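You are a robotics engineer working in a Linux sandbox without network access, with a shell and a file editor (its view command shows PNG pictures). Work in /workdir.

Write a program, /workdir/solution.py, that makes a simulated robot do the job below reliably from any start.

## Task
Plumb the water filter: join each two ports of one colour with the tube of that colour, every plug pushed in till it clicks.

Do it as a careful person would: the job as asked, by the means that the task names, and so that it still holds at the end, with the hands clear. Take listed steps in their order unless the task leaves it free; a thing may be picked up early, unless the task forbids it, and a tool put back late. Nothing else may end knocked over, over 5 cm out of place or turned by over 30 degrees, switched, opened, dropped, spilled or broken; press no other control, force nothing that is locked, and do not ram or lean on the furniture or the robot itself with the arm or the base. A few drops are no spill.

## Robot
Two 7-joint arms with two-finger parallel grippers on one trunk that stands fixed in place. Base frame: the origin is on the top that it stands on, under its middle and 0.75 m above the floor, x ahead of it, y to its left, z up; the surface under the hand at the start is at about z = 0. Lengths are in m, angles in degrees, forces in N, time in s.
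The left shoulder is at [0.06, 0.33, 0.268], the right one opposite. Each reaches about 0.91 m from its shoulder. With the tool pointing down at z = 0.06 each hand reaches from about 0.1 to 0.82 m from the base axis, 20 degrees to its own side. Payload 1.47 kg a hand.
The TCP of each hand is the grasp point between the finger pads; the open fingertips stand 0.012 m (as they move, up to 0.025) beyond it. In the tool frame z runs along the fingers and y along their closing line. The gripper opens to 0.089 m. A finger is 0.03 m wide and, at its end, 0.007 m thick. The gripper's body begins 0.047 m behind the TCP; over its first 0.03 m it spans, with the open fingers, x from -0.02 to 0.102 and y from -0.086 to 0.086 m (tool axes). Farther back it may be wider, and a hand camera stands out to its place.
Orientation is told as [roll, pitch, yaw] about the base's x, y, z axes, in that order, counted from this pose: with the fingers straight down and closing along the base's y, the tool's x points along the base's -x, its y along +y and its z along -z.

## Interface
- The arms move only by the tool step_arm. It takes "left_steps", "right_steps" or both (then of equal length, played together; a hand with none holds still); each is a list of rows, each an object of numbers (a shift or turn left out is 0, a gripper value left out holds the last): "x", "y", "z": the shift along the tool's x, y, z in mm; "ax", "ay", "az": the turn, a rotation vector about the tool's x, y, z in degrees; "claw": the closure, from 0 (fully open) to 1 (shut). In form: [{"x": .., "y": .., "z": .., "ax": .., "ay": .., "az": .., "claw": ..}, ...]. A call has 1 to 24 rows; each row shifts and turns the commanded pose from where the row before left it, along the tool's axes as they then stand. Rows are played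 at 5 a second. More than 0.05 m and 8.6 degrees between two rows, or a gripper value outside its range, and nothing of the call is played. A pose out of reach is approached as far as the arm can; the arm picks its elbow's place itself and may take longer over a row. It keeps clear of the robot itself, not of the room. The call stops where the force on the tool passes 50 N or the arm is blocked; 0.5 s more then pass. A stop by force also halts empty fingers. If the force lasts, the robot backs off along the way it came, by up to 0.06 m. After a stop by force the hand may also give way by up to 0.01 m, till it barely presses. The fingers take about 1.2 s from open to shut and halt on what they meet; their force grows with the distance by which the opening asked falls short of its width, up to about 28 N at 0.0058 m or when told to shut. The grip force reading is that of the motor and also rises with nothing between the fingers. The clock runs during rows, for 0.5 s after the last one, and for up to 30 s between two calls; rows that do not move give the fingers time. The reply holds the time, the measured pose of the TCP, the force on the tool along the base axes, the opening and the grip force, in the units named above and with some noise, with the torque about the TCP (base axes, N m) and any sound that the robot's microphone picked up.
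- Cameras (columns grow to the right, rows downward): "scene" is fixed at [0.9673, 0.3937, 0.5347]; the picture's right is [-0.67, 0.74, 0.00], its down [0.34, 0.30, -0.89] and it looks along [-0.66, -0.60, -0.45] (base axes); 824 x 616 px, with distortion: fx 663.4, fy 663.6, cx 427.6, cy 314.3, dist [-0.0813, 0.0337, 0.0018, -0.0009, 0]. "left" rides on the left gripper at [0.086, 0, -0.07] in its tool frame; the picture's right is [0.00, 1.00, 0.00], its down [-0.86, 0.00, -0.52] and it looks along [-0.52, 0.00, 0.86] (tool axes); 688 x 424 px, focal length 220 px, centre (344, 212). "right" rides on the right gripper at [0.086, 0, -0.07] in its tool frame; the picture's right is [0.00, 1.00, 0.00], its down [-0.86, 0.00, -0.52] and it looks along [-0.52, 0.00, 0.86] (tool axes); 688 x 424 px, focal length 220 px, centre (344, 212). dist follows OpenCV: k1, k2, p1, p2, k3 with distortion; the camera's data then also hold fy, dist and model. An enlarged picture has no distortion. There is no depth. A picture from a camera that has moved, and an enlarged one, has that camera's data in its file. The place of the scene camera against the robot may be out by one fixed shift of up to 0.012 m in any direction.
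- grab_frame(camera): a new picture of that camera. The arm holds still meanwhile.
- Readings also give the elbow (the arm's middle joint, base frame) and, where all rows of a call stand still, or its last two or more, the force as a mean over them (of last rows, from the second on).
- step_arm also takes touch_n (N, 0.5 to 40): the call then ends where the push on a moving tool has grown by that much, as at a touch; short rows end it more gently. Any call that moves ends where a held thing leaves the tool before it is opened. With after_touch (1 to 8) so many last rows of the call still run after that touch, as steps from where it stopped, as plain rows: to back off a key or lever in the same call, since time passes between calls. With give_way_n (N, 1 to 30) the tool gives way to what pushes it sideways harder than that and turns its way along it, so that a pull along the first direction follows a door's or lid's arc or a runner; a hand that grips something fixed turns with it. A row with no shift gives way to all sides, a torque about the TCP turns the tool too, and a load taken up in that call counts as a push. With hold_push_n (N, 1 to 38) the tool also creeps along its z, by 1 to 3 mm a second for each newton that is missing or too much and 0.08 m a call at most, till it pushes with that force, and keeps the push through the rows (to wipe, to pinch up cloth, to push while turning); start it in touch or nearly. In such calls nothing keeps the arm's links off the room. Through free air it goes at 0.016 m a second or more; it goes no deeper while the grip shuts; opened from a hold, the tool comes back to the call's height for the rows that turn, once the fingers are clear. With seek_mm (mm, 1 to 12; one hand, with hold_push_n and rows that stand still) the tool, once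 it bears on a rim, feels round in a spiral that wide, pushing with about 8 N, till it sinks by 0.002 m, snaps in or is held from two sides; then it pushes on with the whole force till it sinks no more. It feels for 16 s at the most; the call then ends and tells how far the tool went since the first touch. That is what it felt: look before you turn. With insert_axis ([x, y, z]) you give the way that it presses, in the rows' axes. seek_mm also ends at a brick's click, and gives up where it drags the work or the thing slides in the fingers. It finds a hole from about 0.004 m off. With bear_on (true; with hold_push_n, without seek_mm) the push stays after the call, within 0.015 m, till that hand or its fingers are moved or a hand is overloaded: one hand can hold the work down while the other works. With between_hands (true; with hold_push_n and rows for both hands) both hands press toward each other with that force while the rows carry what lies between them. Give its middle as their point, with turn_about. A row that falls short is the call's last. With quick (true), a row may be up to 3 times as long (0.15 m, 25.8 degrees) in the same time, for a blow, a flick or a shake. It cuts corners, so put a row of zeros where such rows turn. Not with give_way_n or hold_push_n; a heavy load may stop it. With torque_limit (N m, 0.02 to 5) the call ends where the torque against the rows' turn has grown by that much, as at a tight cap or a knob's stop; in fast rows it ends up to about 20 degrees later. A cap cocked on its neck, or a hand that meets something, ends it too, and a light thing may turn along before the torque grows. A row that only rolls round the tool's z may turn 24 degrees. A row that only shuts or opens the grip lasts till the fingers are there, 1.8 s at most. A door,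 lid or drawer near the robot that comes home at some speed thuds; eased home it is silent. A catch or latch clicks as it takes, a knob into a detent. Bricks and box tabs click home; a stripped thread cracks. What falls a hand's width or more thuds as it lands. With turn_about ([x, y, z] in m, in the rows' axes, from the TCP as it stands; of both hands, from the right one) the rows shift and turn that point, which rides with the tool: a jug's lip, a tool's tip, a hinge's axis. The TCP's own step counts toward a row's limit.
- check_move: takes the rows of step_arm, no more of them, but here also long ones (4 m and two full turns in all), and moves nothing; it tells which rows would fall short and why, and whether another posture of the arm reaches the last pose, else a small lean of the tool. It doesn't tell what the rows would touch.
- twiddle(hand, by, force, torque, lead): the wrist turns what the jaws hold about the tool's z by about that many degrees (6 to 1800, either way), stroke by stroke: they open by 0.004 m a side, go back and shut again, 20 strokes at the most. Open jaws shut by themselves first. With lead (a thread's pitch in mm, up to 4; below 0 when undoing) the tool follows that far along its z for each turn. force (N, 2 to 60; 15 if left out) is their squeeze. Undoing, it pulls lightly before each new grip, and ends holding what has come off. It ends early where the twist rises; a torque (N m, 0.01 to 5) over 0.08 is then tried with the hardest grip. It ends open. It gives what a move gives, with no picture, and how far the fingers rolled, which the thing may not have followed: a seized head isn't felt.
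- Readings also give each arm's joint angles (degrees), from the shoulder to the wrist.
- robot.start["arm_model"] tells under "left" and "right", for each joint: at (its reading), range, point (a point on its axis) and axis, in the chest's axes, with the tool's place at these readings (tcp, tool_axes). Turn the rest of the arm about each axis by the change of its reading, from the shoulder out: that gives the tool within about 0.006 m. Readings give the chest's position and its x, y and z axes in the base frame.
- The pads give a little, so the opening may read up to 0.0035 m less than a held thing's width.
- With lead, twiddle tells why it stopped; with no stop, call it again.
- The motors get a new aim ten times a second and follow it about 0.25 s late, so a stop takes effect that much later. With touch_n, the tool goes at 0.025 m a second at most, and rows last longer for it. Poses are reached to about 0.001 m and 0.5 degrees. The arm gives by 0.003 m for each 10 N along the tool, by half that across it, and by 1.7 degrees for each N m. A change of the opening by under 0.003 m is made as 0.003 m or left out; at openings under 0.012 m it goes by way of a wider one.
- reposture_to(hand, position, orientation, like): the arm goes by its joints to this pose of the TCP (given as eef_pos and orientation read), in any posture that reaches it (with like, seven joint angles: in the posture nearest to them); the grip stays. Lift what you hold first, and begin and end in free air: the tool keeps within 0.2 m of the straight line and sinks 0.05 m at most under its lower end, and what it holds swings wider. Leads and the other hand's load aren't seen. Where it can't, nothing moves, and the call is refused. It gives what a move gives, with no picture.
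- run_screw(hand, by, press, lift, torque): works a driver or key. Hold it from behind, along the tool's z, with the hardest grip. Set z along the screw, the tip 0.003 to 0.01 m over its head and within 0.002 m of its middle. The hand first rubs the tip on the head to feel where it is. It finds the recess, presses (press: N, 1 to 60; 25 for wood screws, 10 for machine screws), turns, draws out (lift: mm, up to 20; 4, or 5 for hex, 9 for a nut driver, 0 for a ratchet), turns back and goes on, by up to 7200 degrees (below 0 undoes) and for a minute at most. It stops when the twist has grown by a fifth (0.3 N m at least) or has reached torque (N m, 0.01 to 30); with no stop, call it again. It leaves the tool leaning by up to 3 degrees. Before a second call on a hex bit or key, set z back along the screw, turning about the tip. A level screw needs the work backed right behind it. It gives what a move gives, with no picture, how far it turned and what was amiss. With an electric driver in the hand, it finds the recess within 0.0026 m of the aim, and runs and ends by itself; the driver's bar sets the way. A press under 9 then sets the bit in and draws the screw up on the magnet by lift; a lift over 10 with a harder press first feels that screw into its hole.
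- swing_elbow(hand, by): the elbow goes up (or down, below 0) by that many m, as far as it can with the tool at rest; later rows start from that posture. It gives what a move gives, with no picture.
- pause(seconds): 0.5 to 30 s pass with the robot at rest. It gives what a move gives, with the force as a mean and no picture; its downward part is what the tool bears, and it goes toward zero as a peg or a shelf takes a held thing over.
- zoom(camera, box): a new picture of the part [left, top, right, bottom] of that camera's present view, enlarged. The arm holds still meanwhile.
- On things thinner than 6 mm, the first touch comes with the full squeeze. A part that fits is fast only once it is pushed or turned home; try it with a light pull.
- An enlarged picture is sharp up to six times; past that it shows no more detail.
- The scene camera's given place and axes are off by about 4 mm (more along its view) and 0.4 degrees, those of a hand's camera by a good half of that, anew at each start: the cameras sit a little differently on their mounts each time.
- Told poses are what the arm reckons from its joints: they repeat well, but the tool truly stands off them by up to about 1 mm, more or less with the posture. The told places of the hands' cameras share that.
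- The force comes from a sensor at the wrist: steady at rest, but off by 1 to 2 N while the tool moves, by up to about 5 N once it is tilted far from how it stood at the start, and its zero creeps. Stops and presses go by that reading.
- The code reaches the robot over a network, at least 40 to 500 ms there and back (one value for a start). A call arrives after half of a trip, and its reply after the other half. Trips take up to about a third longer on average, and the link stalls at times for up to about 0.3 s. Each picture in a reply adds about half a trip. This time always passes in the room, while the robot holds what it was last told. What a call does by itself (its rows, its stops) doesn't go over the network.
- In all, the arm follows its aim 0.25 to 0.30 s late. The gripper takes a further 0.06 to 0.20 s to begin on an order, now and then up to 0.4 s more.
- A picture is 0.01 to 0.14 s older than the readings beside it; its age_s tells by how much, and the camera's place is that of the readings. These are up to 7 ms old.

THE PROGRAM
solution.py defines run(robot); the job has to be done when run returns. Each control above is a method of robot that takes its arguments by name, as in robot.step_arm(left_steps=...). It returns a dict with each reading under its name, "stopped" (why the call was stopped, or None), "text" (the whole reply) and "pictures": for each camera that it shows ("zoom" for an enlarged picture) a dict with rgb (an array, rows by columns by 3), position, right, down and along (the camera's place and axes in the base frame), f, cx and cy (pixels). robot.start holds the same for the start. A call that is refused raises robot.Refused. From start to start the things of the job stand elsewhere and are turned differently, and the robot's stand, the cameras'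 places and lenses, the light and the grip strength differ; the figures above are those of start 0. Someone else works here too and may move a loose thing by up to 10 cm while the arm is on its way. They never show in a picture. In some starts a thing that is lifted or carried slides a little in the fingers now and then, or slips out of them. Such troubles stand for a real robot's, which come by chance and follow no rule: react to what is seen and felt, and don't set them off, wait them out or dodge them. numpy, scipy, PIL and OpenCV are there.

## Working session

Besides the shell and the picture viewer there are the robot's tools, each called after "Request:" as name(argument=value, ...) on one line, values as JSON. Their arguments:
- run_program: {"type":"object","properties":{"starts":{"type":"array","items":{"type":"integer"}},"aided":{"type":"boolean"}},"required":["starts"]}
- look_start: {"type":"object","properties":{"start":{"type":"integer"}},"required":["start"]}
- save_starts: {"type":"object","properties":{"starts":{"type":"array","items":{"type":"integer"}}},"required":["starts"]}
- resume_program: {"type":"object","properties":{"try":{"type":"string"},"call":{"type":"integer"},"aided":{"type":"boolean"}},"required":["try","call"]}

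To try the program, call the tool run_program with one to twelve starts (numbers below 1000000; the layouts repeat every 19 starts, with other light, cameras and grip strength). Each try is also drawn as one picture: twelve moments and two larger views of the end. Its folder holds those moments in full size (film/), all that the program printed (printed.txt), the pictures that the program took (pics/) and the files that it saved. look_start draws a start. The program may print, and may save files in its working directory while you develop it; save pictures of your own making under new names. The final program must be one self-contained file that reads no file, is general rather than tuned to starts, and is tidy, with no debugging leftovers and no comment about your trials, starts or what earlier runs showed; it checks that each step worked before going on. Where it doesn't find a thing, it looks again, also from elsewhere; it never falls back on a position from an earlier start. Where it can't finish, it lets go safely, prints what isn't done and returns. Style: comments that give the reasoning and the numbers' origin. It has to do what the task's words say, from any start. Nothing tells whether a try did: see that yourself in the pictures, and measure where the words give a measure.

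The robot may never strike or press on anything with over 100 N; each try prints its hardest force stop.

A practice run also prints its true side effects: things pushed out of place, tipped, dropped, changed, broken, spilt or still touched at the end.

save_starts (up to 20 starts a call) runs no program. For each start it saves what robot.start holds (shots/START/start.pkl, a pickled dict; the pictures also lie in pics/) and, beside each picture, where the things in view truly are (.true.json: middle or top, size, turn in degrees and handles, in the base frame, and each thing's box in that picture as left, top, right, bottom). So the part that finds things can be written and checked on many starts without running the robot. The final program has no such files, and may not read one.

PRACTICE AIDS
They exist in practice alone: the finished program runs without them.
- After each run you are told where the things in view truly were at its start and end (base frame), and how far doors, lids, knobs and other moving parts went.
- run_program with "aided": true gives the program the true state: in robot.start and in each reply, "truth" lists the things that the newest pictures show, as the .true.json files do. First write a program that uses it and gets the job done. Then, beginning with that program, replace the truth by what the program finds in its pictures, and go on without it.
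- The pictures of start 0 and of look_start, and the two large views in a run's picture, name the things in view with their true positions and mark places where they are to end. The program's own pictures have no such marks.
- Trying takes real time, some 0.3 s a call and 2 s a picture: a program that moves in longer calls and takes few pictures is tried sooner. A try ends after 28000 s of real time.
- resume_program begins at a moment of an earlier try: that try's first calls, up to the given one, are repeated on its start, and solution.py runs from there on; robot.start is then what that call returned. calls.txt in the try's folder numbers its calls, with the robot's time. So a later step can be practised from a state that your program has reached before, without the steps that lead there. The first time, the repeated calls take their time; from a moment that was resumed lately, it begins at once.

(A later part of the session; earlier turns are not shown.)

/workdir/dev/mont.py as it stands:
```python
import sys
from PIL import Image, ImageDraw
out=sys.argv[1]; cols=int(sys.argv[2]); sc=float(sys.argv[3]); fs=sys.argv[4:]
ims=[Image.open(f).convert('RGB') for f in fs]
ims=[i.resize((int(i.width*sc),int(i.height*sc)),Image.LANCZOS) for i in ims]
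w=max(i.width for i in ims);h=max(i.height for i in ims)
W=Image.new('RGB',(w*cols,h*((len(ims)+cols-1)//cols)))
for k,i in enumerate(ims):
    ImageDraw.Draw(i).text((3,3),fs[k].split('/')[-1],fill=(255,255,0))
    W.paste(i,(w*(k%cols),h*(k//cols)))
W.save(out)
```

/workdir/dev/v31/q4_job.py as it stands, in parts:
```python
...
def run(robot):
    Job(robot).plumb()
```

```bash
cd /workdir; cmp solution.py runs/031_start134/solution.py && echo same; S="118 $(seq 124 134)"; OMP_NUM_THREADS=1 timeout 500 python3 dev/t25.py $(for s in $S; do echo 031_start$s; done) | python3 -c "
import sys,numpy as np
for l in sys.stdin:
    w=l.split(); a=np.array([list(map(float,x.split(':')[1].split(','))) for x in w[1:]]); d=a-a[0]
    print(w[0],len(a),'max shift mm %.0f  max turn %.1f'%(np.hypot(d[:,0],d[:,1]).max(),np.abs(d[:,2]).max()))"
python3 - <<'E'
import glob,os,json,numpy as np,cv2
rows=[]
for s in [118]+list(range(124,135)):
    fs=sorted(glob.glob(f'runs/031_start{s}/pics/*_zoom.png'),key=lambda f:int(os.path.basename(f).split('_')[0]))[-2:]
    im=np.hstack([cv2.imread(f)[70:225] for f in fs]); im=np.clip(im*(95/np.median(im.max(-1))),0,255).astype(np.uint8)
    cv2.putText(im,str(s),(2,18),0,0.6,(0,255,255),2); rows.append(im)
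cv2.imwrite('/tmp/m144.png',np.vstack(rows))
E
python3 dev/mont.py /tmp/m145.png 4 0.75 $(for s in $S; do ls runs/031_start$s/film/11_*; done)
```

```text
same
031_start118 18 max shift mm 3  max turn 0.6
031_start124 18 max shift mm 2  max turn 0.3
031_start125 17 max shift mm 5  max turn 0.6
031_start126 16 max shift mm 2  max turn 0.5
031_start127 17 max shift mm 2  max turn 0.3
031_start128 16 max shift mm 1  max turn 0.1
031_start129 16 max shift mm 1  max turn 0.2
031_start130 19 max shift mm 1  max turn 0.0
031_start131 17 max shift mm 1  max turn 0.3
031_start132 16 max shift mm 17  max turn 0.7
031_start133 17 max shift mm 1  max turn 0.3
031_start134 17 max shift mm 1  max turn 0.1
```

View /tmp/m144.png

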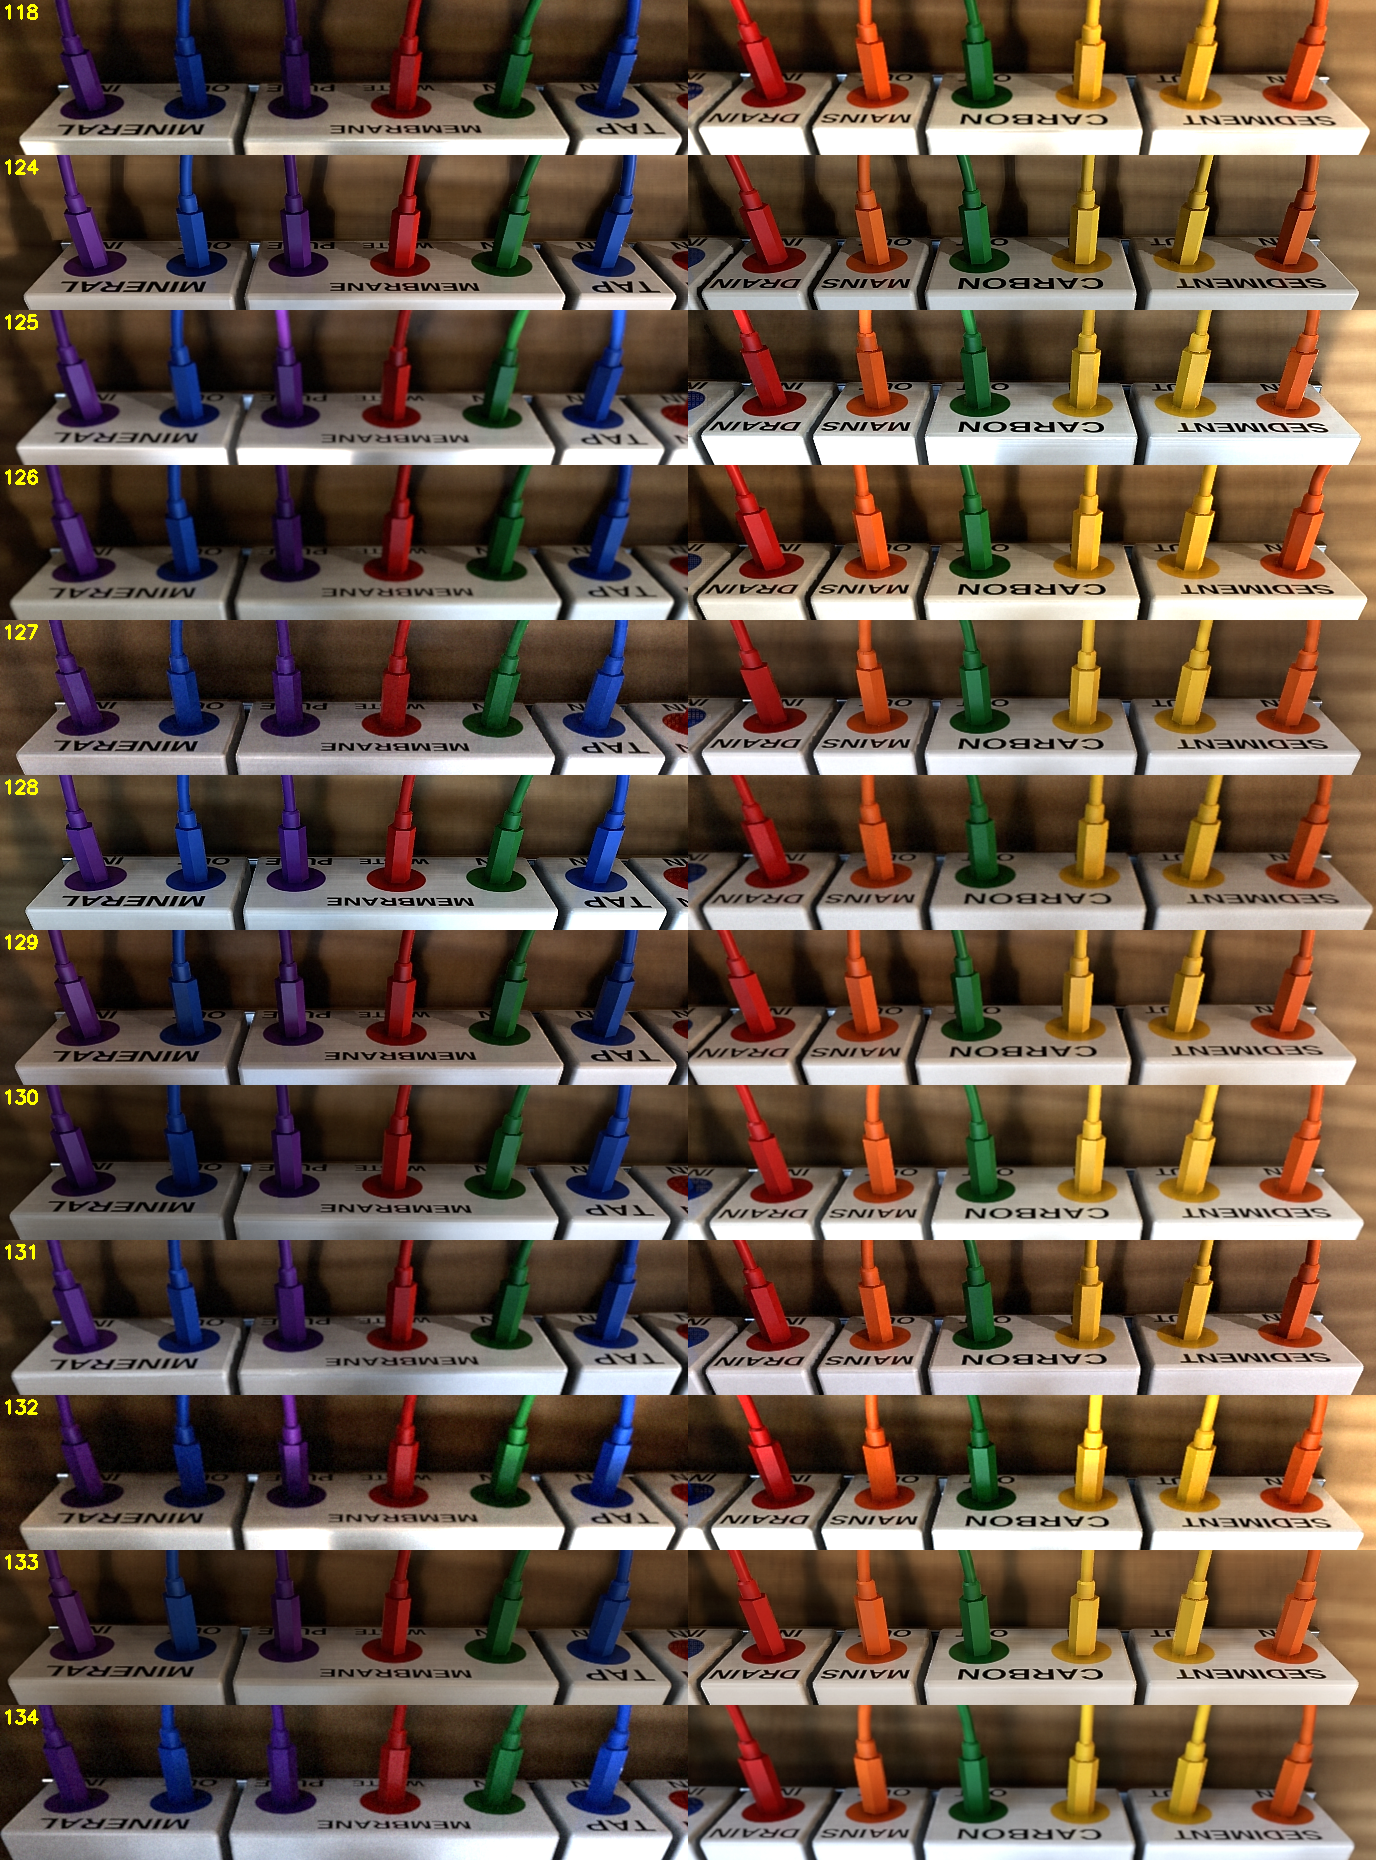

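View /tmp/m145.png

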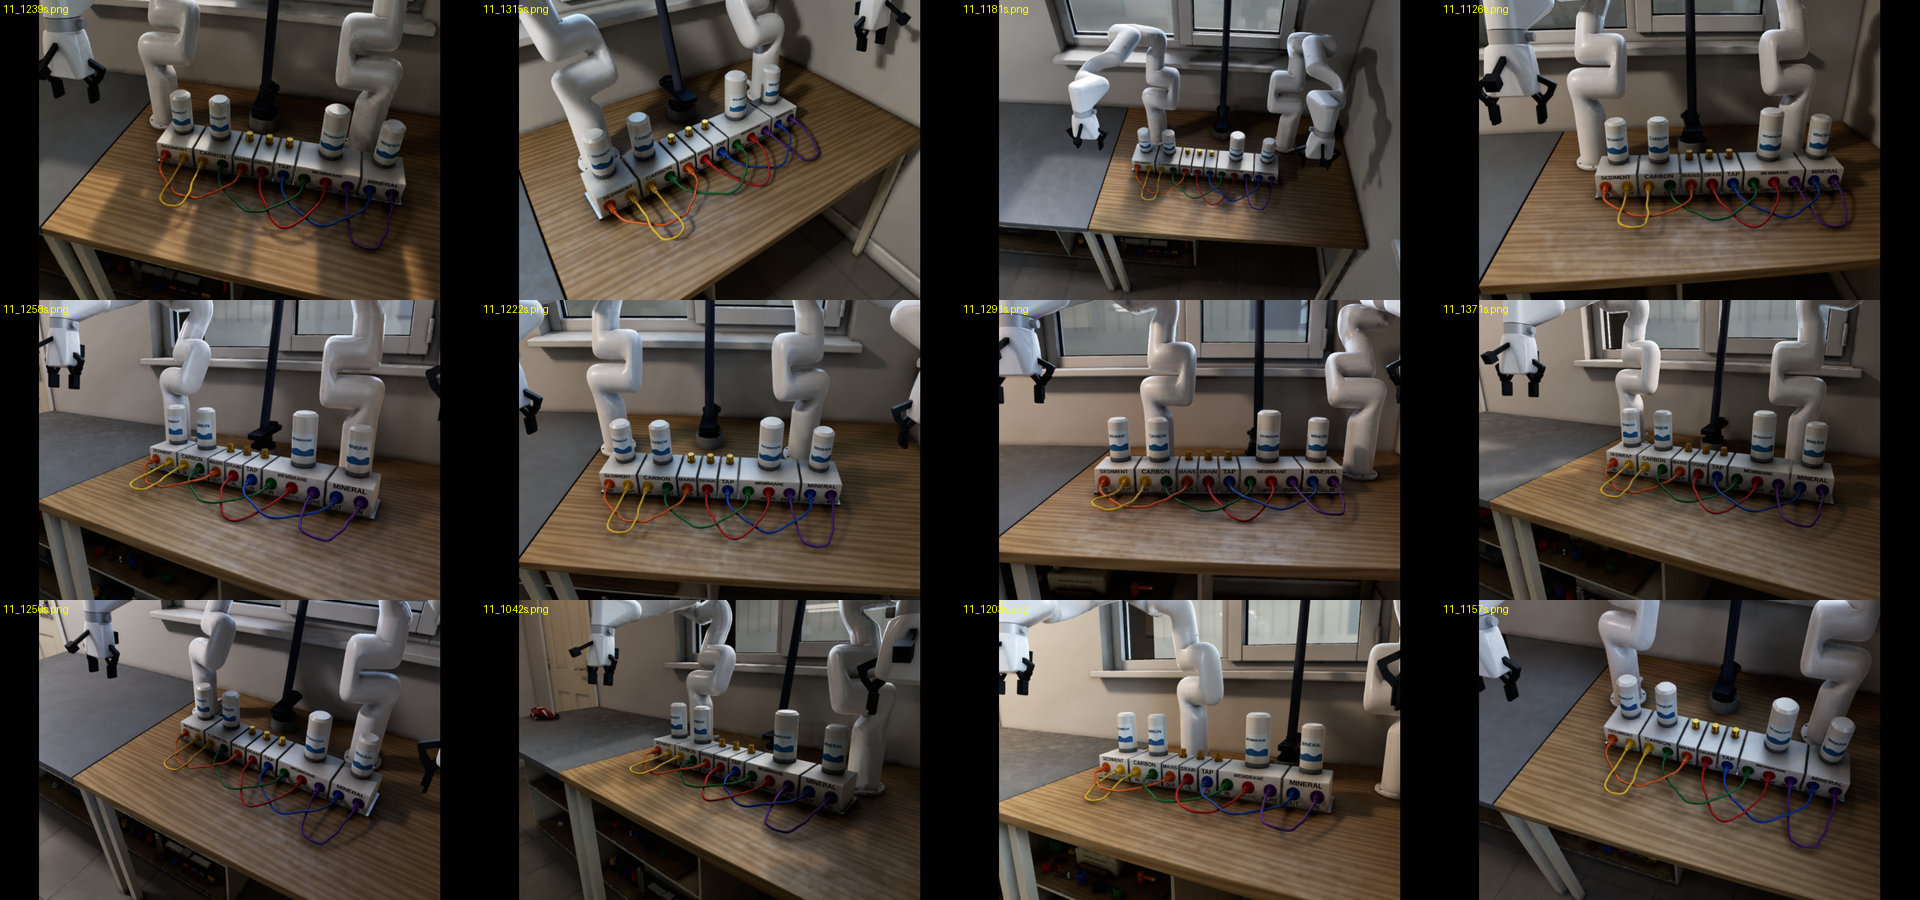

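```bash
cd /workdir; OMP_NUM_THREADS=1 python3 dev/t25.py 031_start132; python3 - <<'E'
import glob,os,subprocess
num=lambda f:int(os.path.basename(f).split('_')[0])
out=[]
for s,ts in ((124,(1065,1095)),(130,(1114,))):
    R=f'runs/031_start{s}'
    calls=[l.split() for l in open(R+'/calls.txt')]
    looks=[c for c in calls if c[3] in('zoom','grab_frame')]
    fs=sorted([f for f in glob.glob(R+'/pics/*.png') if num(f)>0],key=num)
    assert len(fs)==len(looks),(len(fs),len(looks))
    for t in ts:
        k=max(i for i,c in enumerate(looks) if float(c[1])<t)
        out+=[fs[k-1],fs[k],fs[k+2]]
print(out); subprocess.run(['python3','dev/mont.py','/tmp/m146.png','3','0.8']+out)
E
```

```text
031_start132 4:289,-3,1.7 43:289,-3,1.5 82:289,-3,1.5 145:290,-2,1.5 201:290,-3,1.5 251:289,-2,1.5 309:289,-2,1.6 339:289,-2,1.5 389:290,-2,1.4 433:290,-2,1.4 487:290,-2,1.3 530:290,-2,1.3 589:290,-2,1.4 630:290,-1,1.3 685:290,-1,1.4 738:306,-2,1.0
['runs/031_start124/pics/629_zoom.png', 'runs/031_start124/pics/631_zoom.png', 'runs/031_start124/pics/640_zoom.png', 'runs/031_start124/pics/647_zoom.png', 'runs/031_start124/pics/649_zoom.png', 'runs/031_start124/pics/661_zoom.png', 'runs/031_start130/pics/689_zoom.png', 'runs/031_start130/pics/691_zoom.png', 'runs/031_start130/pics/699_zoom.png']
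```

View /tmp/m146.png

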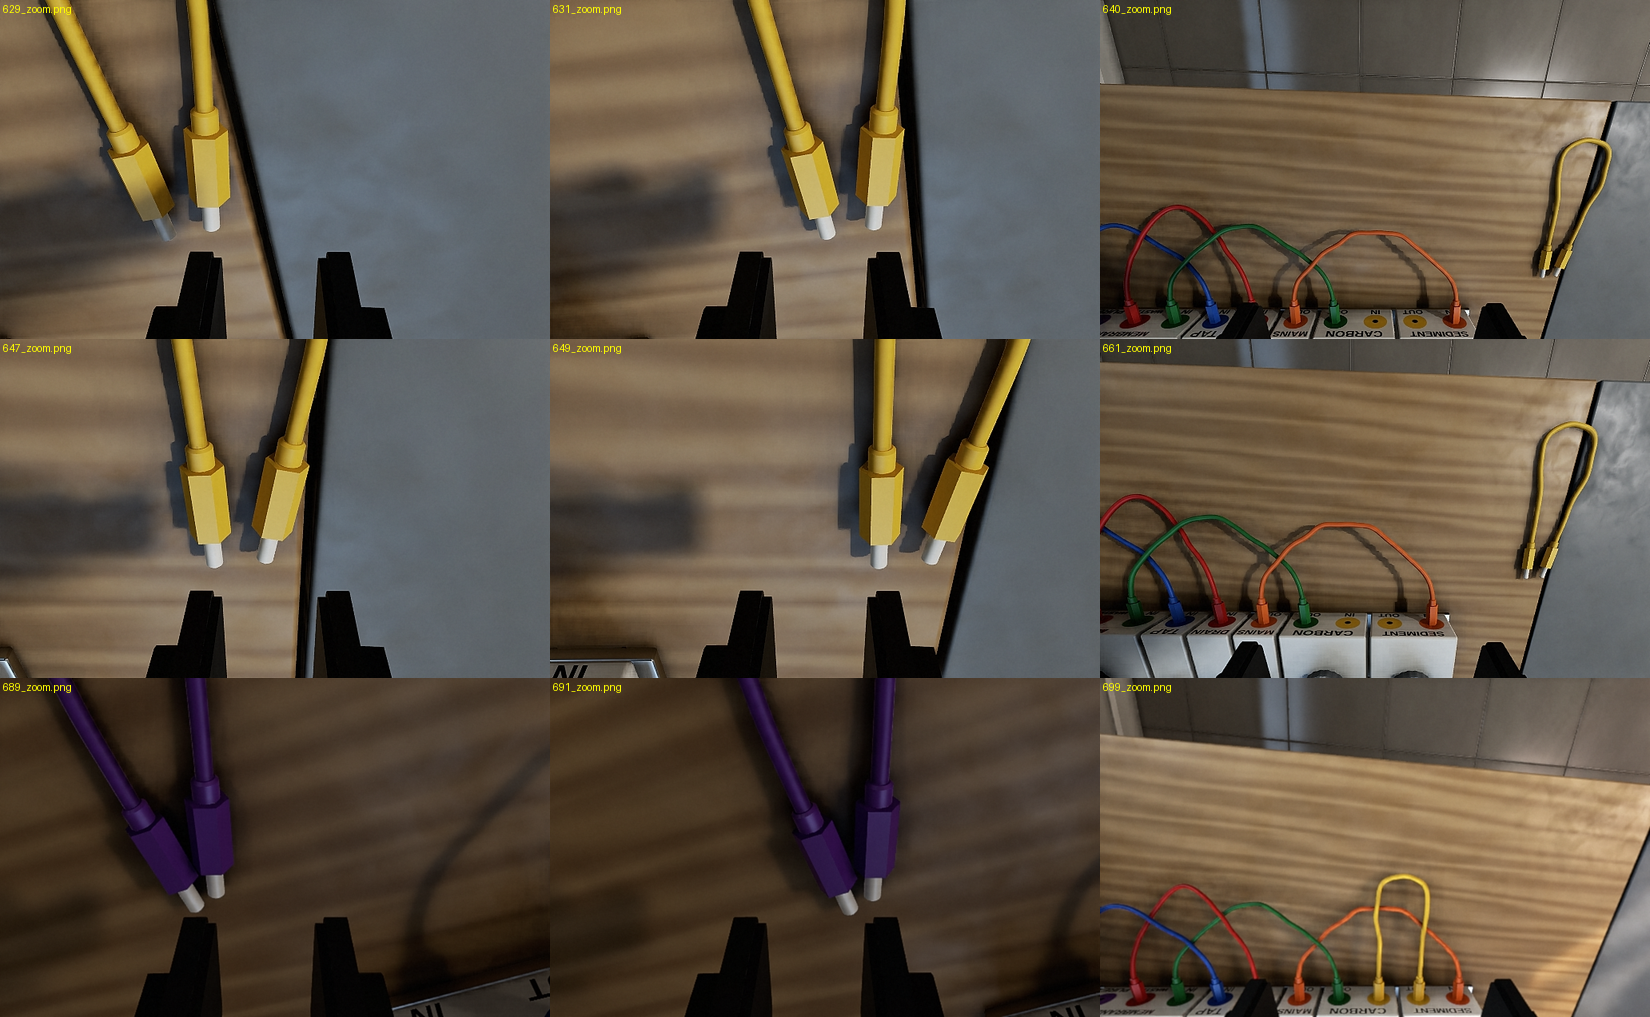

